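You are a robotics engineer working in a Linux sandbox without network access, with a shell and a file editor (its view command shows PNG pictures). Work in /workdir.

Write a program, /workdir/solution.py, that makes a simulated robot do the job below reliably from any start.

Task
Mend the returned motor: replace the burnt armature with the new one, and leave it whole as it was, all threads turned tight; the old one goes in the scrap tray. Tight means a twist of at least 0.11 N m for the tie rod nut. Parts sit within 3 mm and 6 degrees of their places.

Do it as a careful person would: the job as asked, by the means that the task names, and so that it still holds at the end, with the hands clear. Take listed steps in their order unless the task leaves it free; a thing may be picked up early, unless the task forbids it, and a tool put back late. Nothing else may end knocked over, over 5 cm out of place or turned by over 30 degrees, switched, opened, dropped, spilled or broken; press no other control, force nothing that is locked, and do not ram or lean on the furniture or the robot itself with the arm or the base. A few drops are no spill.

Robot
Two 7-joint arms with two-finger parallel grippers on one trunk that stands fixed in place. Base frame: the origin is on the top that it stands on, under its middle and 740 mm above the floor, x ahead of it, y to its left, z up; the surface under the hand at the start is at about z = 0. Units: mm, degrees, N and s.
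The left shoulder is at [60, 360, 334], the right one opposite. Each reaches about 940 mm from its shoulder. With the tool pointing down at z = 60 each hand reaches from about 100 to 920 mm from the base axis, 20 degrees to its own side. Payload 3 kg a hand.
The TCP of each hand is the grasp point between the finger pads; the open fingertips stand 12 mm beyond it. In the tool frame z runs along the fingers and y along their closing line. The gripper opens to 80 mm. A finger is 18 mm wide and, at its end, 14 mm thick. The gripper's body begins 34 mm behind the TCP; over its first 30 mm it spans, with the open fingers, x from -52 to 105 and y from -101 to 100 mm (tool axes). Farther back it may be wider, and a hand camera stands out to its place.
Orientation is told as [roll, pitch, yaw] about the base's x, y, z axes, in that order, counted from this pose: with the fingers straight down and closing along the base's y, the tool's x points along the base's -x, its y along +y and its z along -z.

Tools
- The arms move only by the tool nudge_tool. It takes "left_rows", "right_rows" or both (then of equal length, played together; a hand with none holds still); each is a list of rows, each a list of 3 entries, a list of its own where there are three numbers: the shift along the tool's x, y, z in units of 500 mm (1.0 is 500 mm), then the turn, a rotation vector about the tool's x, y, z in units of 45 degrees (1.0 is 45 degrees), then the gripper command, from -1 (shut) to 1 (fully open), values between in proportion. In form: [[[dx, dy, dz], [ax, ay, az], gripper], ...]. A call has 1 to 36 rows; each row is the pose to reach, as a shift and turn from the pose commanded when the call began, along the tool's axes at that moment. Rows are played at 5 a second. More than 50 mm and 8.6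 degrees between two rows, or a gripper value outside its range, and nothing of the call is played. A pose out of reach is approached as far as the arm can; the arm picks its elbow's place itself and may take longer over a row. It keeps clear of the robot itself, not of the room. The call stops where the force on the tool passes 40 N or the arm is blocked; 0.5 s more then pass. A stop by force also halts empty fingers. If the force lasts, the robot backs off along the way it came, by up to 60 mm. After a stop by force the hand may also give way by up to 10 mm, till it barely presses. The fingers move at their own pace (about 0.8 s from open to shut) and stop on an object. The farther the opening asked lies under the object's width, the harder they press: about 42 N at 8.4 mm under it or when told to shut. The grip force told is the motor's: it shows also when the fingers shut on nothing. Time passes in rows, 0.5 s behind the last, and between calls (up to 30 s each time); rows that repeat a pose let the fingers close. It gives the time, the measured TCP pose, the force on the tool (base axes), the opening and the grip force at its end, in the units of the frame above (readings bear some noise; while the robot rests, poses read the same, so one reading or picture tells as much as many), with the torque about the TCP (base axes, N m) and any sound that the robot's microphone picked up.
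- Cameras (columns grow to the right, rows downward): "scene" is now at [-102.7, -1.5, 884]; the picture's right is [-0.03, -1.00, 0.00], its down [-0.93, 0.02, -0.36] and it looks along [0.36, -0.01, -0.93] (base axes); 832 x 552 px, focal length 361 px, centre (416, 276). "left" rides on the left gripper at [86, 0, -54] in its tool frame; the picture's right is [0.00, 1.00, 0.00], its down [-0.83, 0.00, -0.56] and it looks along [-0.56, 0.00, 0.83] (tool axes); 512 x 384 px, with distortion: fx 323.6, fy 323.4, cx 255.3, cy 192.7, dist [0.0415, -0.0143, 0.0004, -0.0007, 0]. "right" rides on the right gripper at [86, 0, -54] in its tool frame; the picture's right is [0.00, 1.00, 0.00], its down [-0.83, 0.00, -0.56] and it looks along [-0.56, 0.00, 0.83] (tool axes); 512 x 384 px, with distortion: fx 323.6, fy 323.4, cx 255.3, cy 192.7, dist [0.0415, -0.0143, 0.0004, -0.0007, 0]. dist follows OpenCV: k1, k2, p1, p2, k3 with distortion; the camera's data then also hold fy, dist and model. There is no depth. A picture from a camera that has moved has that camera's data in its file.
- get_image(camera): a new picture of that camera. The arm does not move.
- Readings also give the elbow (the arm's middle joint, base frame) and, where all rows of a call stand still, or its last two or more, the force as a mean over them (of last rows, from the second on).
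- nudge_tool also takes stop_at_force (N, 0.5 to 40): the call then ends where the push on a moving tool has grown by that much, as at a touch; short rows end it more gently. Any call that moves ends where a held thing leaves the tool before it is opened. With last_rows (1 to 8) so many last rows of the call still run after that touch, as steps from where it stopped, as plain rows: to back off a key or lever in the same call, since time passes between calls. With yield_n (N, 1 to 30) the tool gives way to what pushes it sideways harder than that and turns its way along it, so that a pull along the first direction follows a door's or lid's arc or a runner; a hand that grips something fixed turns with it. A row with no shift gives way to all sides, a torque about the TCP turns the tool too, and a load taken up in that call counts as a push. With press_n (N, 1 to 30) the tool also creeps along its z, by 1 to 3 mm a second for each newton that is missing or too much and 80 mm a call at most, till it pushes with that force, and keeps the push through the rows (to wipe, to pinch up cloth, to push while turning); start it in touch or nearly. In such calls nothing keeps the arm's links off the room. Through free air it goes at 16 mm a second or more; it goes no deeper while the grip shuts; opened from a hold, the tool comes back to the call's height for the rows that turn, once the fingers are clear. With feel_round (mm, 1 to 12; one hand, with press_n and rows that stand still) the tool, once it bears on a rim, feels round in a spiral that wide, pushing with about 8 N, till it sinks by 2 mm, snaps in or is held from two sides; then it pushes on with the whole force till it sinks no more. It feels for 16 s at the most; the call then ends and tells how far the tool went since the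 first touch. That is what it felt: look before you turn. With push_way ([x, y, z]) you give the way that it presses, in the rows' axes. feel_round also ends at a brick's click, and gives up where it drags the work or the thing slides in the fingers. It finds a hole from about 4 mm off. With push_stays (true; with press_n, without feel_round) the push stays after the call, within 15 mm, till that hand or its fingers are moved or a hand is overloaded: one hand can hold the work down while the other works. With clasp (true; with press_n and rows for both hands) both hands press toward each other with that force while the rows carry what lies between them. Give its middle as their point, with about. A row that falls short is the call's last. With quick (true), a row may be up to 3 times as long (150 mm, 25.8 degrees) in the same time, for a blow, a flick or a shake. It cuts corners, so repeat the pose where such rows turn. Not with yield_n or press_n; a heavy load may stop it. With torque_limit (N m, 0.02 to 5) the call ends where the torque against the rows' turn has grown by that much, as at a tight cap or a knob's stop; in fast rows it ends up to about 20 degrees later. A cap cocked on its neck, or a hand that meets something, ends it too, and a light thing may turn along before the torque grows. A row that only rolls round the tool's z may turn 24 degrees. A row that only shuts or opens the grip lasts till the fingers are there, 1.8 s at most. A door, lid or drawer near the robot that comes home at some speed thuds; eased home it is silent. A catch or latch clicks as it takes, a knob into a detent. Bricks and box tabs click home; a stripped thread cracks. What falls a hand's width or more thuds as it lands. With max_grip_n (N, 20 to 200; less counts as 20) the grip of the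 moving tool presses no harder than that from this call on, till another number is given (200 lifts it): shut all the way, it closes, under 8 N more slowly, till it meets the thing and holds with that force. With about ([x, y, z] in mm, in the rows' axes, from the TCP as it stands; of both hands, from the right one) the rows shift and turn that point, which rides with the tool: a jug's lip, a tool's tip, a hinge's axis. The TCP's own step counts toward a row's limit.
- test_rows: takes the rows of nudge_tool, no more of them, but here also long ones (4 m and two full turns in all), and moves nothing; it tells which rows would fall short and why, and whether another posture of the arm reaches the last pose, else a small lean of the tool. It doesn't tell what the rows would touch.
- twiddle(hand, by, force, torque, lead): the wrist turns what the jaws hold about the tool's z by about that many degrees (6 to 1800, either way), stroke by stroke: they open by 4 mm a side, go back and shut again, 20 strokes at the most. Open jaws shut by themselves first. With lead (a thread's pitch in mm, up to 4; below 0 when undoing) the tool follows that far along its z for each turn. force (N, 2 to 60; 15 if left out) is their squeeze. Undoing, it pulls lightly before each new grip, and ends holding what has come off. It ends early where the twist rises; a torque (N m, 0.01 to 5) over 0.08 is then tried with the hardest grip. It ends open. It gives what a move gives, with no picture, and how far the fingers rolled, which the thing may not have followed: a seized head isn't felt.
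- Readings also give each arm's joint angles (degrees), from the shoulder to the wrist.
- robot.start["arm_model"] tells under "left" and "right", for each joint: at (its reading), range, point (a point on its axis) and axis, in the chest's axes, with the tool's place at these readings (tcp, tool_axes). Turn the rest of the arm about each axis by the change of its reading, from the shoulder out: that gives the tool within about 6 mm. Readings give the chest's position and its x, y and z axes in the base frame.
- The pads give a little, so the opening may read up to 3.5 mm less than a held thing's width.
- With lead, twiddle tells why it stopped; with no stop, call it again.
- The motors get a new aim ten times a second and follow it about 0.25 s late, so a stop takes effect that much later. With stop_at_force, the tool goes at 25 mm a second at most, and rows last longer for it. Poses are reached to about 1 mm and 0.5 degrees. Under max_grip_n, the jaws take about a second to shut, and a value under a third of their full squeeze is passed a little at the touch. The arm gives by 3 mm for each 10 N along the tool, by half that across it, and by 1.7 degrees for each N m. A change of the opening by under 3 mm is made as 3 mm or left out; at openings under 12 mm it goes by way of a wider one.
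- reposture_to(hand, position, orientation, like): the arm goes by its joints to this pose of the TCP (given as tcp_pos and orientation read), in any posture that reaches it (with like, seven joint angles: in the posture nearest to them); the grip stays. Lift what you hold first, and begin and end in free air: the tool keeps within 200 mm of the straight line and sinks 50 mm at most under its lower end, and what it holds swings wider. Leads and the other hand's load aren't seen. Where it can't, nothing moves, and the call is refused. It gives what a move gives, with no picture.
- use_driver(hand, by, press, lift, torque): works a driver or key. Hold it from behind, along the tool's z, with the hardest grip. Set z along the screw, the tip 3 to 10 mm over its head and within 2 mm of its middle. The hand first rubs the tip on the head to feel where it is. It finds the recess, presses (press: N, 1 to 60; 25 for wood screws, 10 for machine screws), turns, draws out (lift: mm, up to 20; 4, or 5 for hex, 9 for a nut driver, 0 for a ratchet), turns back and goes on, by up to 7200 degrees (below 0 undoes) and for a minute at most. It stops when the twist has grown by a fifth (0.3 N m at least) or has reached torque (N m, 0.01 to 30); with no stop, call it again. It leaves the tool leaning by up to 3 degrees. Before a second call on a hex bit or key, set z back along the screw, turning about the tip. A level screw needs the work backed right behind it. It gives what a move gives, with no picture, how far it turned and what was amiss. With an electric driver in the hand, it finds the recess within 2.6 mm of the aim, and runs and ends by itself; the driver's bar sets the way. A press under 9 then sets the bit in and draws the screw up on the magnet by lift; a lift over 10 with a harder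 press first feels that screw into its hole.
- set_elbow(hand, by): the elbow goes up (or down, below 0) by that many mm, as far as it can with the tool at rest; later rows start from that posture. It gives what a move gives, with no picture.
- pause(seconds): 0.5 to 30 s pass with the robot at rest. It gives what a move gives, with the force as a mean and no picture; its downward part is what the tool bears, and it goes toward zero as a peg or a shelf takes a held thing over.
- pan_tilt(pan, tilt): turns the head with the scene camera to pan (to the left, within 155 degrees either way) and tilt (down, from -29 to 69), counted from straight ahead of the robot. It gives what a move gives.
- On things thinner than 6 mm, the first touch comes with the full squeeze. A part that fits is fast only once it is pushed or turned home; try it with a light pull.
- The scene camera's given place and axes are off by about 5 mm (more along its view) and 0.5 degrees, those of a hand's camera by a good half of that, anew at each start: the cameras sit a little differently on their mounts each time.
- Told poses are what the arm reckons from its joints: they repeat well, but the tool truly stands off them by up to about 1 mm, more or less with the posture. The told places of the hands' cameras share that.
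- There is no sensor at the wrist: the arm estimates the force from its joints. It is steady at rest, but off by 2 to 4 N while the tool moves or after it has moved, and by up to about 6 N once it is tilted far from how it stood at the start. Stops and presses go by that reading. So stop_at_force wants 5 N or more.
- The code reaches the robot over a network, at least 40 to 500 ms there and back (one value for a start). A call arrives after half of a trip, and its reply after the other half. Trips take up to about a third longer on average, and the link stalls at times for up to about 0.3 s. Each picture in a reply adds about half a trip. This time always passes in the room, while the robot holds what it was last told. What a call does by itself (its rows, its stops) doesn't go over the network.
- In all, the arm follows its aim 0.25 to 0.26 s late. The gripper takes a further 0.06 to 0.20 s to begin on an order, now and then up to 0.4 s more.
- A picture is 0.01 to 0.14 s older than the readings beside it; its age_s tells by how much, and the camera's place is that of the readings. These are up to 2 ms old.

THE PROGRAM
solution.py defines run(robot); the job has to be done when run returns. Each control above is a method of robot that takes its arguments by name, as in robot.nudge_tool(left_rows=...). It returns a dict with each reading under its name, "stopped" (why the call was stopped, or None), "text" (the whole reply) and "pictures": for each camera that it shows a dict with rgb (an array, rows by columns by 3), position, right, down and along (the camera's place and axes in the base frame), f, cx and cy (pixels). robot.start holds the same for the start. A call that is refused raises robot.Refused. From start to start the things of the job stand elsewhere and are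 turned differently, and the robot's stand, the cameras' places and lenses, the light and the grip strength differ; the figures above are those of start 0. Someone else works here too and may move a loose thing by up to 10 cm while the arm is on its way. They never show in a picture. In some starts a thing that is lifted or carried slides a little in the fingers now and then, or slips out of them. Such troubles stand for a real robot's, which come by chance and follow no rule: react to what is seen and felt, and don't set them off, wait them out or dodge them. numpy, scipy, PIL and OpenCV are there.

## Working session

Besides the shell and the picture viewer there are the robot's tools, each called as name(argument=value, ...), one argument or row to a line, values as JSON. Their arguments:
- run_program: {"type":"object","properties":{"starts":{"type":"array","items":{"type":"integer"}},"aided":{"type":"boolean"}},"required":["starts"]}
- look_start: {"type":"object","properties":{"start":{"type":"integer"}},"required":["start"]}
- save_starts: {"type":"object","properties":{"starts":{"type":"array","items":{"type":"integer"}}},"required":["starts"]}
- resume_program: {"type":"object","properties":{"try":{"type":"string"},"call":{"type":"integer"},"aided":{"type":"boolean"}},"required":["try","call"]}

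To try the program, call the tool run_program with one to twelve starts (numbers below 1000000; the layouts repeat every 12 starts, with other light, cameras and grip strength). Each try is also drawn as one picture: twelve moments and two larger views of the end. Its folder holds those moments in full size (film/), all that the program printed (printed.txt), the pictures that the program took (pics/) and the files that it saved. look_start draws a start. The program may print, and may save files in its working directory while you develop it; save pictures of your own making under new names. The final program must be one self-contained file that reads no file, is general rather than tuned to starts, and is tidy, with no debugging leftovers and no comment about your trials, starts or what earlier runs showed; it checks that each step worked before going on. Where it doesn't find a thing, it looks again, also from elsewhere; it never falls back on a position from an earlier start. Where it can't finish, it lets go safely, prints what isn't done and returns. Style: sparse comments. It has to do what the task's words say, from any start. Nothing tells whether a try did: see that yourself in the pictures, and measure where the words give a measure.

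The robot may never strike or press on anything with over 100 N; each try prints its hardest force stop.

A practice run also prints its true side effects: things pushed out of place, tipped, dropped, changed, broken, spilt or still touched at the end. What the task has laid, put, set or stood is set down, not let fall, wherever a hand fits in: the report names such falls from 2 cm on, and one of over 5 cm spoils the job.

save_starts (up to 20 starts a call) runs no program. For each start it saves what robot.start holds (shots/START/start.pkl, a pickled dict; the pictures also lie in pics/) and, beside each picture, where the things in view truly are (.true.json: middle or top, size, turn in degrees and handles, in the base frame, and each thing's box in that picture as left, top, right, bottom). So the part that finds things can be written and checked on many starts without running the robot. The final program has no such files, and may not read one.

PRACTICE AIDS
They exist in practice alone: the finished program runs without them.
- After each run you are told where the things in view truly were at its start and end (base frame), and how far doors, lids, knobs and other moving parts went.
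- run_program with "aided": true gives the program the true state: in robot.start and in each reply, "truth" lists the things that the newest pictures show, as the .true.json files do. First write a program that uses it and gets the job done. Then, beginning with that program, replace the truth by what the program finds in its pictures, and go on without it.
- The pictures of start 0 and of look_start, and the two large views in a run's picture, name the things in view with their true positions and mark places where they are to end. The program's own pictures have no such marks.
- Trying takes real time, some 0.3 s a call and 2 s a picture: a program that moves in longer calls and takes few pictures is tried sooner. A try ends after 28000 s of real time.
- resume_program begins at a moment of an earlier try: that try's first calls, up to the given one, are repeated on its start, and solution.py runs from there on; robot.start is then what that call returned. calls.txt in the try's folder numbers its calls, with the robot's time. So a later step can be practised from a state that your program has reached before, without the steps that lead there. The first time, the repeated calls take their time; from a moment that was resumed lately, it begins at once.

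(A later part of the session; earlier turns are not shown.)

View /tmp/s.png

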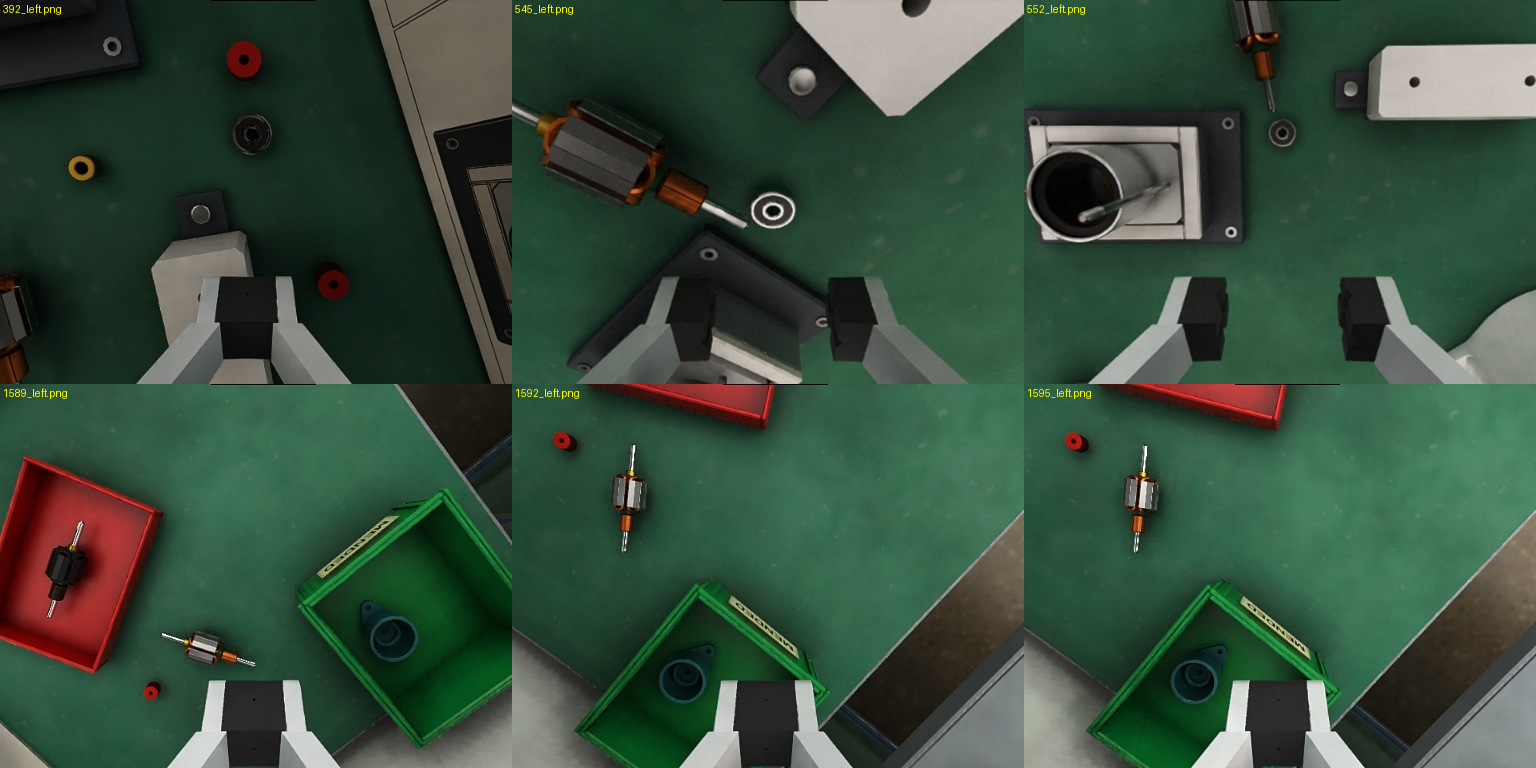

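```bash
cd /workdir && wc -l src/* && cat src/1_shapes.py
```

```text
  276 src/1_shapes.py
  280 src/2_arm.py
  237 src/3_bench.py
  792 src/4_job.py
 1585 total
"""Replaces the armature of the returned motor.

The left hand strips and rebuilds the motor. The right hand holds the old armature while its
bearing is pulled, lays it in the tray, and holds the new one upright for the left hand to take.
Units are mm, degrees and N, in the base frame.
"""
from collections import namedtuple
from functools import partial
from itertools import chain, product

import cv2
import numpy as np
from scipy.spatial.transform import Rotation

UP = np.array([0.0, 0.0, 1.0])
DOWN_AXES = np.diag([-1.0, 1.0, -1.0])
ROD = 31.0  # from the motor's axis to a tie rod
CORE_RADIUS = 15.0


def turn(yaw):
    return Rotation.from_euler('z', yaw, degrees=True).as_matrix()


def frame(yaw, pitch=0.0, roll=0.0):
    """Tool axes: fingers down, then pitched about their closing line, rolled and turned."""
    return Rotation.from_euler('ZXY', [yaw, roll, pitch], degrees=True).as_matrix() @ DOWN_AXES


def along(yaw):
    return turn(yaw)[:, 0]


def direction(vector):
    return np.degrees(np.arctan2(vector[1], vector[0]))


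def yaw_of(axes):
    return direction(np.cross(axes[:, 1], UP))


def wrap(angle, period=360.0):
    return (angle + period / 2) % period - period / 2


def level(point, z):
    return np.array([point[0], point[1], z], float)


def apart(a, b):
    return np.hypot(a[0] - b[0], a[1] - b[1])


def ramp(value, zero, one):
    return np.clip((value - zero) / (one - zero), 0, 1)


# Shapes: convex pieces under the colour they show, with the long side along x and the foot at z = 0.

def post(radius, low, high, x=0.0):
    a = np.linspace(0, 2 * np.pi, 48, endpoint=False)
    return np.vstack([np.c_[x + radius * np.cos(a), radius * np.sin(a), 0 * a + z] for z in (low, high)])


def flange(radius, low, high):
    return np.vstack([post(radius, low, high), post(6, low, high, -ROD), post(6, low, high, ROD)])


def roller(radius, start, end, height=CORE_RADIUS):
    return post(radius, start, end)[:, ::-1] + height * UP


def block(length, width, high):
    return np.array([[x * length / 2, y * width / 2, z] for x in (-1, 1) for y in (-1, 1) for z in (0, high)])


def footprint(length, width):
    return np.array([[x * length / 2, y * width / 2, 1] for x in np.linspace(-1, 1, 7) for y in (-1, 0, 1)])


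# Marks are small round features, such as holes, that give the place more exactly than an outline.
# least is the score that the thing must reach in a close view.
Shape = namedtuple('Shape', 'period layers marks least', defaults=[(), 0.3])
Fit = namedtuple('Fit', 'score place yaw')


def coloured(period, colour, pieces, marks=()):
    return Shape(period, [(colour, pieces)], marks, 0.48)


def holes(radius, z, *offsets):
    return [('dark', post(radius, z, z, x)) for x in offsets]


NUT = coloured(0, 'red', [post(7.2, 3.5, 14)], holes(1.9, 14, 0))
UPTURNED_NUT = coloured(0, 'red', [post(7.2, 1.5, 12), post(5, 12, 14)], holes(1.9, 14, 0))
LYING_NUT = coloured(360, 'red', [roller(7.2, -7, 5, 7.2), roller(5, 5, 7, 7.2)])
SPACER = coloured(0, 'brass', [post(6, 1, 8)], holes(2.6, 8, 0))
LYING_SPACER = coloured(180, 'brass', [roller(6, -4, 4, 6)])
BEARING = coloured(0, 'grey', [post(9.5, 0, 7)], holes(2.5, 7, 0))
LYING_BEARING = coloured(180, 'grey', [roller(9.5, -3.5, 3.5, 9.5)])
RING = coloured(180, 'brown', [flange(22, 0, 12)], holes(2.8, 12, -ROD, ROD))
SHIELD = coloured(180, 'teal', [flange(22.5, 23, 27), post(22, 0, 27)], holes(2.8, 27, -ROD, ROD))
UPTURNED_SHIELD = coloured(180, 'teal', [flange(22.5, 0, 4), post(22, 0, 27)])
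BODY = [roller(12, -17, 17.5), roller(15, -12.5, 12.5)]
ARMATURE = Shape(360, [('solid', BODY + [roller(2.5, -45, 55.7), roller(6.3, 17, 35.5)]),
                       ('copper', [roller(6.3, 19.5, 35.5)])], (), 0.45)
BURNT = Shape(360, [('grey', BODY + [roller(2.5, -45, 0)]), ('steel', [roller(2.5, -45, -22)])], (), 0.45)
SCRAP = Shape(360, [('black', BODY + [roller(6.3, 17, 35.5)])], (), 0.45)
MOTOR = Shape(180, [('red', [post(7, 115, 129, -ROD), post(7, 115, 129, ROD)]),
                    ('teal', [flange(22.5, 111, 115), post(22, 88, 115)])], holes(1.9, 129, -ROD, ROD))
RODS = Shape(180, [('solid', [post(2, 110, 122, x) for x in (-ROD, ROD)])],
             [('solid', post(2, 110, 122, x)) for x in (-ROD, ROD)])
ROD_TIP = Shape(0, [('steel', [post(2, 116, 122)])], [('steel', post(2, 116, 122))])
STAND = coloured(180, 'grey', [block(104, 40, 35), block(148, 22, 4)])
TRAY = coloured(180, 'red', [block(170, 120, 30)])
BIN = Shape(180, [('solid', [block(160, 140, 70)])])
LEAFLET = Shape(360, [('solid', [np.array([[x, y, z] for y in (-210, 210) for x, z in ((0, 0), (42, 60), (90, 0))])])])
LEAFLET_FACE = np.array([[x, y, 1.42 * x] for x in range(0, 200, 24) for y in range(-216, 217, 24)])
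ROBOT = [np.vstack([post(radius, z, z + 40, x) for z in range(0, 300, 80) for x in xs]) + [0, y, 0]
         for radius, xs, y in ((80, [0], 0), (88, [-20, 60], -360), (88, [-20, 60], 360))]

SEEN = 0.3
CLEAR_ROWS = 272  # lower down in a hand camera's picture are the fingers


class View:
    """A picture, split into colours by their hue relative to the green mat."""

    def __init__(self, picture, shift=0.0, rows=None):
        self.picture = picture
        self.origin = np.array(picture['position'], float) + shift
        self.axes = np.array([picture[key] for key in ('right', 'down', 'along')], float)
        light = np.log(cv2.GaussianBlur(np.asarray(picture['rgb'], np.float32), (0, 0), 0.7) + 4)
        hue = light[..., ::2] - light[..., 1:2]
        mat = np.array([-0.62, -0.31], np.float32)
        for spread in ((0.3, 0.2), (0.2, 0.08)):
            alike = (np.abs(hue - mat) < spread).all(-1)
            if alike.sum() > 2000:
                mat = np.median(hue[alike], axis=0)
        r, b = np.moveaxis(hue - mat, -1, 0)
        seen = np.zeros_like(r)
        seen[1:rows or -1, 1:-1] = 1
        solid = ramp(np.maximum(abs(r) / 0.3, abs(b) / 0.13), 0.8, 1.6)
        bright = np.exp(light.max(-1))
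        dark = 1 - bright / np.median(bright)
        colours = dict(solid=solid, dark=dark, black=ramp(dark, 0.35, 0.65),
                       red=ramp(r, 0.8, 1.7) * ramp(b, -0.3, -0.1),
                       teal=ramp(b, 0.08, 0.24) * ramp(r, 0.42, 0.25),
                       copper=ramp(r, 0.45, 0.85) * ramp(b, 0.02, -0.1),
                       brown=ramp(r, 0.35, 0.8) * ramp(b, 0.13, 0.02),
                       brass=ramp(r, 0.2, 0.5) * ramp(b, -0.25, -0.6),
                       steel=ramp(r, 0.2, 0.5) * ramp(r, 1.0, 0.8) * ramp(b, -0.1, 0.1),
                       grey=solid * ramp(r, 1.0, 0.8) * ramp(b, -0.15, 0.0))
        self.colours = {name: seen * share for name, share in colours.items()}

    def project(self, points):
        x, y, depth = np.moveaxis((points - self.origin) @ self.axes.T, -1, 0)
        x, y = x / np.maximum(depth, 1), y / np.maximum(depth, 1)
        k1, k2, p1, p2, _ = self.picture.get('dist', [0] * 5)
        r2 = np.minimum(x * x + y * y, 2)
        scale = 1 + k1 * r2 + k2 * r2 * r2
        u = x * scale + 2 * p1 * x * y + p2 * (r2 + 2 * x * x)
        v = y * scale + 2 * p2 * x * y + p1 * (r2 + 2 * y * y)
        f = self.picture['f']
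        return (np.float32(f * u + self.picture['cx']), np.float32(self.picture.get('fy', f) * v + self.picture['cy']))

    def blot(self, corners):
        """Takes a convex body out of the picture."""
        corners = corners[(corners - self.origin) @ self.axes[2] > 30]
        if len(corners):
            outline = cv2.convexHull(np.int32(np.round(np.c_[self.project(corners)])))
            for share in self.colours.values():
                cv2.fillConvexPoly(share, outline, 0)

    def sample(self, colour, points):
        return cv2.remap(self.colours[colour], *self.project(points), cv2.INTER_LINEAR)

    def cast(self, points, z):
        """Where the points appear to lie on the level z."""
        rays = points - self.origin
        return self.origin + rays * (z - self.origin[2]) / rays[:, 2:]

    def match(self, shape, place, yaws, reach, cell, blur, possible=None):
        """Slides the shape's outlines over a plan of the picture; a perfect fit scores 1."""
        corners = np.vstack([piece for _, pieces in shape.layers for piece in pieces])
        z = place[2] + corners[:, 2].mean()
        outlines = [[[(self.cast(piece @ turn(yaw).T + place, z) - place)[:, :2] / cell for piece in pieces]
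                     for _, pieces in shape.layers] for yaw in yaws]
        half = int(max(abs(piece).max() for o in outlines for pieces in o for piece in pieces) + 4 * blur / cell) + 2
        slide = int(reach / cell) + 1
        steps = np.arange(-half - slide, half + slide + 1) * cell
        plane = np.stack([*np.meshgrid(steps + place[0], steps + place[1]), np.full((len(steps),) * 2, z)], -1)
        plans = [self.sample(colour, plane) for colour, _ in shape.layers]
        scores = np.ones((len(yaws), 2 * slide + 1, 2 * slide + 1), np.float32)
        for score, outline in zip(scores, outlines):
            for plan, pieces in zip(plans, outline):
                mask = np.zeros((2 * half + 1,) * 2, np.uint8)
                for piece in pieces:
                    cv2.fillConvexPoly(mask, cv2.convexHull(np.int32(np.round((piece + half) * 16))), 1, shift=4)
                mask = np.float32(mask)
                kernel = -cv2.Laplacian(cv2.GaussianBlur(mask, (0, 0), blur / cell), -1)
                fit = cv2.matchTemplate(plan, kernel / (kernel * mask).sum(), cv2.TM_CCORR)
                score *= np.maximum(fit, 1e-3) ** (1 / len(plans))
        if possible:
            scores *= possible(plane[half:-half, half:-half])
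        k, v, u = np.unravel_index(scores.argmax(), scores.shape)
        shift = np.array([summit(scores[k, v]) - slide, summit(scores[k, :, u]) - slide, 0]) * cell
        yaw = np.interp(summit(scores.max((1, 2))), np.arange(len(yaws)), yaws)
        return Fit(float(scores[k, v, u]), place + shift, yaw)

    def pixel(self, place):
        return np.linalg.norm(place - self.origin) / self.picture['f']

    def search(self, shape, place, reach, possible=None):
        """Looks for the shape, turned any way, within reach of a place."""
        cell = max(1.0, self.pixel(place))
        fit = self.match(shape, place, np.arange(0, shape.period or 1, 8.0), reach, cell, 2 * cell, possible)
        return self.refine(shape, fit.place, fit.yaw, 6 * cell)

    def refine(self, shape, place, yaw, reach=6.0):
        pixel = self.pixel(place + shape.layers[0][1][0][:, 2].max() * UP)
        yaws = yaw + (np.arange(-8, 9, 2.0) if shape.period else np.zeros(1))
        return self.match(shape, np.array(place, float), yaws, reach, pixel, 3 * pixel)

    def mark(self, fit, colour, piece):
        spot = turn(fit.yaw) @ piece.mean(0)
        pixel = self.pixel(fit.place + spot)
        shape = Shape(0, [(colour, [piece - level(piece.mean(0), 0)])])
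        return self.match(shape, fit.place + level(spot, 0), [0.0], 3.0, pixel / 3, 1.5 * pixel)

    def pinpoint(self, shape, fit):
        """Corrects the fit of an outline by the shape's marks."""
        marks = [self.mark(fit, *mark) for mark in shape.marks]
        if not marks or min(mark.score for mark in marks) < 0.12:
            return fit
        line = marks[-1].place - marks[0].place
        return Fit(fit.score, np.mean([mark.place for mark in marks], 0),
                   fit.yaw + (line.any() and wrap(direction(line) - fit.yaw, 180)))

    def discord(self, shape, guess):
        """How far the shape's hole lies from where its outline puts it."""
        outline = self.refine(shape, guess.place, guess.yaw)
        hole = self.mark(outline, *shape.marks[0])
        return apart(hole.place, outline.place) if hole.score > 0.2 else np.inf

    def trace(self, shape, place):
        """Fits a small shape, turned any way, closely enough to tell its ends apart."""
        pixel = self.pixel(place)
        return self.match(shape, place, np.arange(0, shape.period, 6.0), 4, pixel / 2, 1.5 * pixel)

    def locate(self, shape, guess, reach):
        fit = self.refine(shape, guess.place, guess.yaw, reach)
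        if shape.period and fit.score < 0.6:
            turned = self.search(shape, guess.place, reach)
            if turned.score > fit.score:
                fit = turned._replace(yaw=guess.yaw + wrap(turned.yaw - guess.yaw, shape.period))
        return self.pinpoint(shape, self.refine(shape, fit.place, fit.yaw))


def mean_fit(fits, shape):
    first, second = fits[0], fits[-1]
    yaw = first.yaw + wrap(second.yaw - first.yaw, shape.period or 360) / 2
    return Fit(min(first.score, second.score), (first.place + second.place) / 2, yaw)


def height_of(shape):
    return max(piece[:, 2].max() for _, pieces in shape.layers for piece in pieces)


def summit(values):
    i = int(np.argmax(values))
    if not 0 < i < len(values) - 1:
        return i
    before, top, after = values[i - 1:i + 2]
    return i + 0.5 * (after - before) / max(2 * top - before - after, 1e-9)
```

```bash
cd /workdir && cat src/2_arm.py
```

```text
class Mishap(Exception):
    """A step went wrong; another go at it may succeed."""


class Refusal(Mishap):
    """The robot would not play a call."""


class Shortfall(Mishap):
    """A hand did not get to its aim."""


class Cramped(Mishap):
    """A hand has no room for a grasp."""


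class Unseen(Mishap):
    """A thing was not found."""


# A hand camera's place on its tool, and the way through the middle of the clear part of its picture.
CAMERA, SIGHT = np.array([86.0, 0.0, -54.0]), np.array([-0.42, 0.0, 0.91])


def hand_points(opening):
    """Points on the fingers, body and camera of a hand, in the tool frame."""
    fingers = [[x, side * (opening / 2 + share * width), z]
               for z, width in ((12, 14), (0, 14), (-12, 24), (-24, 38)) for x in (-9, 9)
               for side in (-1, 1) for share in (0, 0.5, 1)]
    body = [[x, y, z] for x in np.linspace(-50, 50, 6) for y in np.linspace(-101, 101, 11) for z in (-35, -100)
            if z == -35 or abs(x) == 50 or abs(y) == 101]
    camera = [[x, y, z] for x in (78, 105) for y in (-25, 0, 25) for z in (-40, -80)]
    return np.vstack([fingers, body, camera, post(60, -240, -160)[::6]])


class Arm:
    """Moves one hand to poses in the base frame, keeping track of the pose last commanded."""

    def __init__(self, rig, name, side):
        self.rig, self.name, self.side = rig, name, side
        self.base = np.array([60.0, 360.0 * side, 0.0])
        self.rest, self.gate = np.array([10.0, 920.0 * side, 400.0]), np.array([400.0, 460.0 * side, 380.0])
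        self.hub = np.array([270.0, -60.0, 330.0]) if side > 0 else self.gate
        self.grip = 1.0
        self.load, self.grasp, self.foot, self.skew, self.hang, self.held_gap = None, None, None, 0.0, 0.0, 0.0
        self.camera_shift = np.zeros(3)
        self.resync()

    def reading(self, key):
        return np.array(self.rig.readings[f'{self.name}_{key}'], float)

    @property
    def place(self):
        return self.reading('tcp_pos')

    @property
    def axes(self):
        return Rotation.from_euler('xyz', self.reading('orientation'), degrees=True).as_matrix() @ DOWN_AXES

    @property
    def yaw(self):
        return yaw_of(self.axes)

    @property
    def gap(self):
        return float(self.reading('finger_gap'))

    @property
    def wrist(self):
        """The last joint's angle off the middle of its range."""
        return self.side * (self.reading('joint angles')[6] + 45)

    def twist(self, place, yaw):
        """About what the wrist reads at this place and yaw, for a hand that points down."""
        out = np.asarray(place) - self.base
        return wrap(yaw - np.degrees(np.arctan2(out[..., 1], out[..., 0])) + 45 * self.side)

    def ease(self, places, yaw, axes):
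        """How far a pose keeps from the limits of the arm's comfortable range."""
        wrist = places - 210 * axes[:, 2] - self.base
        reach = np.hypot(wrist[..., 0], wrist[..., 1])
        stretch = np.hypot(reach, wrist[..., 2] - 334)
        return np.minimum.reduce([reach - 290, 785 - stretch, 135 - abs(self.twist(places, yaw))])

    def can_follow(self, poses):
        reply = self.rig.call('test_rows', **self.rows(poses[::-(len(poses) // 36 + 1)][::-1]))
        return f'{self.name} hand would fall short' not in reply

    def resync(self, mm=0.4, degrees=0.2):
        self.aim, self.aim_axes = self.place, self.axes
        self.doubt = np.diag([mm ** 2] * 3 + [np.radians(degrees) ** 2] * 3)

    def track(self, place, axes, free):
        """Filters the commanded pose, which is never told, from the readings after free moves."""
        carry = np.eye(6)
        carry[:3, 3:] = np.cross(place - self.aim, np.eye(3))
        self.doubt = carry @ self.doubt @ carry.T + np.diag([1e-3] * 3 + [1e-8] * 3)
        far = np.linalg.norm(place - self.aim) > 8 or np.trace(axes.T @ self.aim_axes) < 2.99
        self.aim, self.aim_axes = place, axes
        if free and far:
            miss = np.r_[self.place - place, Rotation.from_matrix(self.axes @ axes.T).as_rotvec()]
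            if np.linalg.norm(miss[:3]) > 5 or np.linalg.norm(miss[3:]) > 0.04:
                self.resync()
                raise Shortfall(f'the {self.name} hand fell short of its aim')
            gain = self.doubt @ np.linalg.inv(self.doubt + np.diag([0.3] * 3 + [np.radians(0.3) ** 2] * 3))
            change = gain @ miss
            self.doubt -= gain @ self.doubt
            self.aim, self.aim_axes = place + change[:3], Rotation.from_rotvec(change[3:]).as_matrix() @ axes

    def path(self, place, axes, step, start=None, arc=False, turning=(0, 1)):
        """Poses along a line, or an arc round the arm's base; the hand turns the way that its wrist allows."""
        origin, origin_axes = start or (self.aim, self.aim_axes)
        first, last = (Rotation.from_matrix(a @ DOWN_AXES).as_euler('ZXY', degrees=True) for a in (origin_axes, axes))
        change = wrap(last - first)
        swing = wrap(direction(place - self.base) - direction(origin - self.base))
        if abs(change[0]) > 10:
            twist = self.wrist + wrap(self.twist(origin, first[0]) - self.wrist)
            change[0] = self.twist(place, last[0]) - twist + swing
        swing *= arc
        way = turn(-swing) @ (place - self.base) + self.base - origin
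        length = np.hypot(np.linalg.norm(way), np.radians(swing) * max(apart(p, self.base) for p in (origin, place)))
        count = int(max(length / step, abs(change).sum() / 8 / np.ptp(turning))) + 1
        limit = [max(430, origin[0], place[0]), np.inf, np.inf]
        return [(np.minimum(self.base + turn(share * swing) @ (origin + share * way - self.base), limit),
                 frame(*(first + ramp(share, *turning) * change)[[0, 2, 1]]))
                for share in np.arange(1, count + 1) / count]

    def rows(self, poses):
        back, rows, spin = self.aim_axes.T, [], np.zeros(3)
        for place, axes in poses:
            last, spin = spin, Rotation.from_matrix(back @ axes).as_rotvec(degrees=True)
            if np.linalg.norm(spin - last) > 180:
                spin *= 1 - 360 / np.linalg.norm(spin)
            rows.append([(back @ (place - self.aim) / 500).tolist(), (spin / 45).tolist(), self.grip])
        return {f'{self.name}_rows': rows}

    def heed(self, stopped, asked_for=False):
        if stopped and (not asked_for or 'left the tool' in stopped):
            raise (Shortfall if 'arm near' in stopped else Mishap)(f'the {self.name} hand was stopped: {stopped}')
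        return stopped

    def play(self, poses, free=True, **options):
        """Tells whether a touch that was asked for ended the move."""
        for i in range(0, len(poses), 36):
            batch = poses[i:i + 36]
            reply = self.rig.call('nudge_tool', **self.rows(batch), **options)
            if self.heed(reply['stopped'], bool(options)):
                return True
            if 'out of reach' in reply['text']:
                self.resync()
            self.track(*batch[-1], free)
        return False

    def move(self, place, axes=None, step=35.0, free=True):
        self.play(self.path(np.array(place, float), self.aim_axes if axes is None else axes, step), free)

    def rise(self, z, step=20.0):
        """A wrist that has flipped over stops the hand on the way up; then the arm goes on by its joints."""
        try:
            if z > self.aim[2]:
                self.move(level(self.aim, z), step=step)
        except Shortfall:
            if abs(self.reading('joint angles')[4]) < 120:
                raise
            self.go_by_joints(level(self.aim, max(z, 300)))

    def roll(self, angle, pitch=0.0, step=22.0, **options):
        """Turns the hand clockwise about its own axis, advancing as on a thread of this pitch."""
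        angles = np.linspace(0, angle, int(abs(angle) / step) + 2)[1:]
        return self.play([(self.aim + self.aim_axes[:, 2] * pitch * a / 360, self.aim_axes @ turn(a)) for a in angles],
                         False, **options)

    def swing(self, angle):
        """Turns the arm as a whole about its base."""
        self.play([(self.base + turn(a) @ (self.aim - self.base), turn(a) @ self.aim_axes)
                   for a in np.linspace(0, angle, 25)[1:]])

    def wandered(self):
        """The arm picks its elbow's place itself, and drifts into twisted postures."""
        return abs(self.reading('joint angles')[[2, 4]]).max() > 40

    def reposture(self, place, yaw=None):
        """Out of a twisted posture the wrist swings wide, so the arm first turns away from the wall."""
        if self.wandered() and apart(self.aim, self.gate) < 50:
            self.swing(55 * self.side)
            self.go_by_joints(self.aim)
        self.go_by_joints(place, yaw)

    def go_by_joints(self, place, yaw=None):
        """Goes to a pose in free air, ending with the elbow above the line to the hand."""
        yaw = -self.twist(place, 0) if yaw is None else yaw
        like = [-self.side * direction(place - self.base), 0, 0, 120, 0, 60, self.side * self.twist(place, yaw) - 45]
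        shares = [1.0]
        for _ in range(8):
            angles, share = self.reading('joint angles'), shares.pop()
            try:
                reply = self.rig.call('reposture_to', hand=self.name, position=place.tolist(),
                                      orientation=[0, 0, float(wrap(yaw))], like=(angles + share * (like - angles)).tolist())
            except Refusal:
                shares += [share, share / 2]
                continue
            self.resync()
            self.heed(reply['stopped'])
            if not shares:
                return
        if apart(self.aim, place) > 10:
            raise Mishap(f'the {self.name} arm finds no way to its station')

    def feel(self, place, force=7.0, step=2.0):
        """Creeps toward a place and tells whether something stopped the hand."""
        return self.play(self.path(np.array(place, float), self.aim_axes, step), False, stop_at_force=force)

    def settle(self, place, axes, point):
        """Brings a point of the tool to a place, coming down anew until the joints' stiction is made up for."""
        aim = place - axes @ point
        for _ in range(5):
            self.play(self.path(aim + 6 * UP, axes, 10) + self.path(aim, axes, 2, (aim + 6 * UP, axes)), False)
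            miss = level(place - self.place - self.axes @ point, 0)
            if np.linalg.norm(miss) < 0.25:
                break
            aim = aim + 0.8 * miss

    def jaws(self, opening):
        self.grip = float(np.clip(opening / 40 - 1, -1, 1))
        for _ in range(2):
            if not self.rig.call('nudge_tool', **self.rows([(self.aim, self.aim_axes)]))['stopped']:
                return
        raise Mishap(f'the {self.name} fingers met something')

    def close_on(self, width, under=3.5, over=2.5):
        self.jaws(0)
        if not width - under < self.gap < width + over:
            raise Mishap(f'the {self.name} hand closed to {self.gap:.0f} mm on a thing of {width:.0f} mm')

    def hold(self, name, fit, grasp=None):
        """Notes where the foot of the gripped thing lies in the tool frame; the jaws have centred it."""
        self.load, self.grasp, self.skew = name, grasp, self.yaw - fit.yaw
        self.held_gap = min(self.gap, grasp.width) if grasp else self.gap
        self.foot = self.axes.T @ (fit.place - self.place) * [1, 0, 1]
        self.hang = self.place[2] - fit.place[2]

    def release(self, opening):
        self.load, self.hang = None, 0.0
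        self.jaws(opening)

    def twiddle(self, **arguments):
        reply = self.rig.call('twiddle', hand=self.name, **arguments)
        self.grip = -1.0 if self.reading('finger_force') > 5 else min(self.gap / 40 - 1, 1.0)
        return reply['stopped'] or '', abs(reply.get('fingers rolled', 0))

    def look(self):
        picture = self.rig.call('get_image', camera=self.name)['pictures'][self.name]
        return View(picture, self.axes @ self.camera_shift, CLEAR_ROWS)


class Rig:
    def __init__(self, robot):
        self.robot, self.readings = robot, dict(robot.start)
        self.left, self.right = Arm(self, 'left', 1), Arm(self, 'right', -1)
        self.missing = {}  # what has gone astray, and where it was last

    def call(self, control, **arguments):
        before = [self.left.place, self.right.place]
        try:
            reply = getattr(self.robot, control)(**arguments)
        except self.robot.Refused as refusal:
            raise Refusal(f'{control} was refused: {refusal}') from None
        self.readings.update(reply)
        if reply.get('stopped') or control == 'twiddle':
            self.left.resync()
            self.right.resync()
        for arm, place in zip((self.left, self.right), before):
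            if arm.load and arm.gap < 0.6 * arm.held_gap:
                name, arm.load, arm.hang = arm.load, None, 0.0
                self.missing[name] = level(arm.place if reply.get('stopped') else place, 0)
                arm.resync()
                raise Mishap(f'the {name} slipped out of the {arm.name} hand')
        return reply
```

```bash
cd /workdir && cat src/3_bench.py
```

```text
def box_distance(*beyond):
    """Signed distance to a box, from how far a point lies beyond each pair of its faces."""
    return np.sqrt(sum(np.maximum(b, 0) ** 2 for b in beyond)) + np.minimum(np.maximum.reduce(beyond), 0)


class Grasp(namedtuple('Grasp', 'site width opening yaw pitch roll cost', defaults=[0.0] * 4)):
    """A way to hold a thing; the TCP's site and the hand's yaw are counted in the thing's own frame."""

    def pose(self, place, yaw):
        return place + turn(yaw) @ self.site, frame(yaw + self.yaw, self.pitch, self.roll)


def armature_grasps():
    """Ways to pick a lying armature out of a tight place.

    The skew ones straighten it as the jaws shut; the last ones pinch the ends of its core, above the shaft.
    """
    grasps = []
    sites = ((0, 30, 20, 0.6, 0), (31, 12.5, 20, 0.7, 4), (-36, 5, 30, 0.95, 8), (47, 5, 30, 0.75, 11))
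    for site, width, most_skew, widening, cost in sites:
        for skew in range(-most_skew, most_skew + 1, 10):
            opening = width + 14 + widening * abs(skew)
            for yaw in (skew, skew + 180):
                for pitch, roll in ((0, 0), (0, -12), (0, 12), (-15, 0), (15, 0)):
                    height = 17.5 + abs(roll) / 75 * (opening / 2 + 14) + abs(pitch) / 10
                    grasps.append(Grasp(np.array([site, 0, height]), width, opening, yaw, pitch, roll,
                                        cost + abs(skew) / 8 + abs(roll) / 3 + abs(pitch) / 6))
    return grasps + [Grasp((35 + abs(pitch) / 14) * UP, 30, 50, yaw, pitch, 0, 12 + abs(pitch) / 6)
                     for yaw in (90, 270) for pitch in (0, -18, 18, 35)]


def round_grasps(part):
    """Ways to take a part off the bench; all but those that cost nothing serve only to move it into the open."""
    sides = [(yaw, part.width, 0) for yaw in range(0, 360, 12)]
    if part.shape.period:
        sides = [(skew + half, part.width, abs(skew) / 5 + half / 180) for skew in range(-30, 31, 10) for half in (0, 180)]
        sides += [(yaw, 2 * ROD + 12, 9) for yaw in (90, 270)]
    grasps = []
    for (yaw, width, cost), pitch, shift in product(sides, (0, -12, 12, -20, 20, -27, 27, 35), (0, -5, 5)):
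        cost += abs(pitch) / 3 + abs(shift)
        grasps.append(Grasp((part.hang + abs(pitch) / 12) * UP + shift * along(yaw), width,
                            min(width + (12 if cost else 16), 80), yaw, pitch, 0, cost and cost + 15))
    return grasps


def tipping_grasp(part, yaw, pitch):
    """Taken at one pitch and put down at another, a small part is tipped over."""
    return Grasp(7 * UP - frame(yaw, pitch) @ [-4.5, 0, 8] + (pitch < 0) * 2 * UP, part.width, part.width + 16, yaw, pitch)


class Bench:
    """Where the things stand, and how much room they leave."""

    # Each thing's bulk, as boxes of length, width and height.
    BULK = {'motor': [(146, 98, 6), (98, 70, 36), (46, 46, 116), (60, 34, 116), (77, 16, 130)],
            'stand': [(104, 40, 36), (148, 22, 7)],
            'tray': [(172, 122, 30)], 'left bin': [(170, 160, 70)], 'right bin': [(170, 160, 70)],
            'armature': [(112, 8, 19), (72, 14, 22), (36, 30, 30)], 'old armature': [(112, 20, 25), (80, 74, 44)],
            'shield': [(74, 45, 27)], 'ring': [(74, 44, 12)], 'bearing': [(19, 19, 7)], 'spacer': [(12, 12, 8)],
            'first nut': [(15, 15, 14)], 'second nut': [(15, 15, 14)]}
    UNKNOWN = [(40, 40, 40)]

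    def __init__(self, things=()):
        self.things = dict(things)
        self.failed = []  # poses at which a grasp has gone wrong

    def room(self, points, without=()):
        """The least distance from the points (last axis but one) to anything on the bench."""
        x, y, z = np.moveaxis(np.float32(points), -1, 0)
        shoulders = np.hypot(np.hypot(np.maximum(abs(x - 60) - 70, 0), abs(y) - 360), z - 334) - 62
        gaps = np.minimum.reduce([np.hypot(x, y) - 55, np.hypot(x - 60, abs(y) - 360) - 85, shoulders, 600 - x])
        for name, fit in self.things.items():
            if name in without:
                continue
            c, s, _ = map(float, along(fit.yaw))
            dx, dy = x - float(fit.place[0]), y - float(fit.place[1])
            u, v = c * dx + s * dy, abs(c * dy - s * dx)
            if name == 'leaflet':
                gaps = np.minimum(gaps, box_distance(np.maximum(0.57 * z - 0.82 * u, z - 270), -u, v - 215) - 5)
            else:
                for length, width, height in self.BULK.get(name, self.UNKNOWN):
                    gaps = np.minimum(gaps, box_distance(abs(u) - length / 2, v - width / 2, z - height))
        return gaps.min(-1)

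    def vacant(self, places):
        """Whether a loose thing may lie at these places."""
        inside = (places[..., 0] > -110) & (abs(places[..., 1]) < 640)
        return inside & (self.room(places[..., None, :] * [1, 1, 0] + 8 * UP, set(self.things) - {'leaflet'}) > 0)

    def blot(self, view, names, lowest):
        """Takes out of a view what these things have above a height, so that they are not mistaken for another."""
        for piece in ROBOT:
            view.blot(piece)
        for name in names:
            boxes = [block(*np.add(box, [6, 6, 2])) for box in self.BULK.get(name, []) if box[2] > lowest]
            for piece in [LEAFLET_FACE] if name == 'leaflet' else boxes:
                view.blot(piece @ turn(self.things[name].yaw).T + self.things[name].place)
        return view

    def hand_room(self, places, axes, opening, without=()):
        return self.room(np.asarray(places)[..., None, :] + hand_points(opening) @ axes.T, without)

    def merit(self, arm, grasp, places, yaw, without=()):
        """Rates a grasp of a thing that lies at these places; below 0 it is too tight or too awkward."""
        tool, axes = grasp.pose(places, yaw)
        ease = arm.ease(tool, yaw + grasp.yaw, axes)
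        room = self.hand_room(tool, axes, grasp.opening, without)
        failures = sum(np.linalg.norm(tool - place, axis=-1) < 10
                       for place, other in self.failed if np.trace(axes.T @ other) > 2.95)
        return np.minimum(room, 20) + np.minimum(ease / 3, 3 + np.minimum(ease, 30) / 15) - 5 - grasp.cost - 15 * failures

    def reaches(self, arm, place, axes):
        poses = arm.ease(place, yaw_of(axes), axes) > -28 and self.route(arm, place + 45 * UP, axes)
        return bool(poses) and arm.can_follow(poses + [(place, axes)])

    def best_grasp(self, arm, grasps, name):
        fit = self.things[name]
        grasps = [grasp for grasp in grasps if self.hand_room(*grasp.pose(*fit[1:]), grasp.opening, [name]) > -2]
        grasps.sort(key=lambda grasp: -self.merit(arm, grasp, fit.place, fit.yaw, [name]))
        for _ in range(2 if grasps else 0):
            for grasp in grasps[:6] + grasps[6::len(grasps) // 14 + 1]:
                if self.reaches(arm, *grasp.pose(fit.place, fit.yaw)):
                    return grasp
            self.straighten(arm)
        raise Cramped(f'the {arm.name} hand has no room at the {name}')

    def free_spots(self, name, uses, keep_clear=None):
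        """Places and turns for a thing, the best first, at which each (arm, grasp) of uses can handle it."""
        grid = np.array([[x, y, 0] for x in range(100, 500, 12) for y in range(-330, 470, 12)], float)
        grid = grid[self.room(grid[:, None] + UP, [name]) > 12]
        length, width, height = np.max(self.BULK[name], 0)
        outline = footprint(length, width)
        spin = self.room(grid[:, None] + post(115, 190, 190)[:48:2]) - 5
        spin = np.minimum(spin, (np.hypot(grid[:, 0] - 60, grid[:, 1] + 360) - 230) / 3)
        way = np.linspace(grid, self.things['motor'].place, 12, axis=1) + UP
        near = np.hypot(*(way[:, -1] - grid)[:, :2].T) / 80
        if name != 'armature':
            near = 2 * near + 6 * (self.room(way, set(self.things) - {'tray'}) < 20)
        if keep_clear is not None:
            low = keep_clear[keep_clear[:, 2] < height + 10]
            spin = np.minimum(spin, np.linalg.norm((grid[:, None] - low)[..., :2], axis=-1).min(1) - length / 2 - 10)
        yaws, scores = range(0, 360, 30), []
        for yaw in yaws:
            around = self.room(grid[:, None] + outline @ turn(yaw).T, [name]) - 15
            merits = [self.merit(arm, grasp, grid, yaw, [name]) for arm, grasp in uses]
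            scores.append(np.minimum.reduce(merits + [around, np.minimum(spin, 16)]) - near)
        return [Fit(scores[k][i], grid[i], yaws[k])
                for k, i in zip(*np.unravel_index(np.argsort(-np.array(scores), None)[:2000], np.shape(scores)))]

    def spin_height(self, place, least):
        """The lowest height at which a hand can turn all the way round over a place, if there is one."""
        for z in least + np.arange(0, 150, 15):
            if min(self.hand_room(level(place, z), frame(yaw), 60) for yaw in range(0, 360, 30)) > 15:
                return z
        return None

    def look_at(self, arm, place, distance, avoid=None):
        """A picture of a place, from as steeply above as the arm allows and if need be from another side."""
        poses = []
        for yaw, pitch, further in product(range(0, 360, 20), (25, 10, -5), (0, 70)):
            axes = frame(yaw, pitch)
            tool = place - axes @ (CAMERA + (distance + further) * SIGHT)
            merit = min(arm.ease(tool, yaw, axes), 50) + 2 * min(self.hand_room(tool, axes, arm.gap), 30)
            if avoid is None or abs(wrap(yaw - avoid)) > 70:
                poses.append((merit + pitch - further / 5 - abs(wrap(yaw - arm.yaw)) / 20, tool, axes))
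        self.enter(arm)
        for _, tool, axes in sorted(poses, key=lambda pose: -pose[0])[:32:4]:
            if self.cross(arm, tool, axes):
                break
        return arm.look()

    def load_points(self, arm):
        """Points on the underside of what a hand holds, in the tool frame."""
        if not (arm.load in ARMATURES and arm.grasp):
            return post(38 if arm.load else 0, arm.hang, arm.hang)[:48:4]
        site, axes = arm.grasp.pose(np.zeros(3), 0)
        return (np.vstack([footprint(length, width) for length, width, _ in self.BULK[arm.load]]) - site) @ axes

    def route(self, arm, place, axes):
        """A way up, across and down, as low as is clear for the hand and what hangs from it; None if none is."""
        points = np.vstack([hand_points(arm.gap), self.load_points(arm)])
        routes = []
        floor, step = (55 + arm.hang, 20) if arm.load else (150, 35)
        lowest = np.clip(floor, *sorted([place[2], arm.aim[2]]))
        for z in np.arange(lowest, max(lowest, 400) + 1, 25):
            start, end = level(arm.aim, max(z, arm.aim[2])), level(place, max(z, place[2]))
            for turning in ((0, 1), (0.5, 1), (0, 0.5), (0.35, 0.65)):
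                poses = arm.path(end, axes, step, (start, arm.aim_axes), True, turning)
                room = np.minimum(self.room(np.array([p + points @ a.T for p, a in poses])), 25)
                if start[2] > arm.aim[2] + 1:
                    poses = arm.path(start, arm.aim_axes, 25) + poses
                if z > place[2] + 1:
                    poses += arm.path(place, axes, 25, poses[-1])
                if room.min() > -5:
                    routes.append((room.min() + room.mean() - z / 50, poses))
        routes.sort(key=lambda route: -route[0])
        return next((poses for _, poses in routes[:10] if arm.can_follow(poses)), None)

    def cross(self, arm, place, axes):
        poses = self.route(arm, place, axes)
        try:
            return bool(poses) and not arm.play(poses)
        except Shortfall:
            return False

    def enter(self, arm):
        """Readies an arm for work on the bench."""
        if apart(arm.aim, arm.rest) < 50:
            arm.reposture(arm.gate)
            if arm.hub is not arm.gate:
                arm.reposture(arm.hub)
        elif arm.wandered() and not arm.load:
            self.straighten(arm)

    def straighten(self, arm):
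        if not self.cross(arm, arm.hub, frame(-arm.twist(arm.hub, 0))):
            arm.rise(330)
        arm.reposture(arm.hub)

    def try_travel(self, arm, place, axes):
        if apart(arm.aim, place) > 70:
            self.enter(arm)
        if self.cross(arm, place, axes):
            return True
        self.straighten(arm)
        return self.cross(arm, place, axes)

    def travel(self, arm, place, axes):
        if not self.try_travel(arm, place, axes):
            raise Mishap(f'the {arm.name} hand finds no way to its aim')

    def retire(self, arm):
        if apart(arm.aim, arm.rest) > 50:
            self.travel(arm, arm.gate, frame(-arm.twist(arm.gate, 0)))
            arm.reposture(arm.rest)
```

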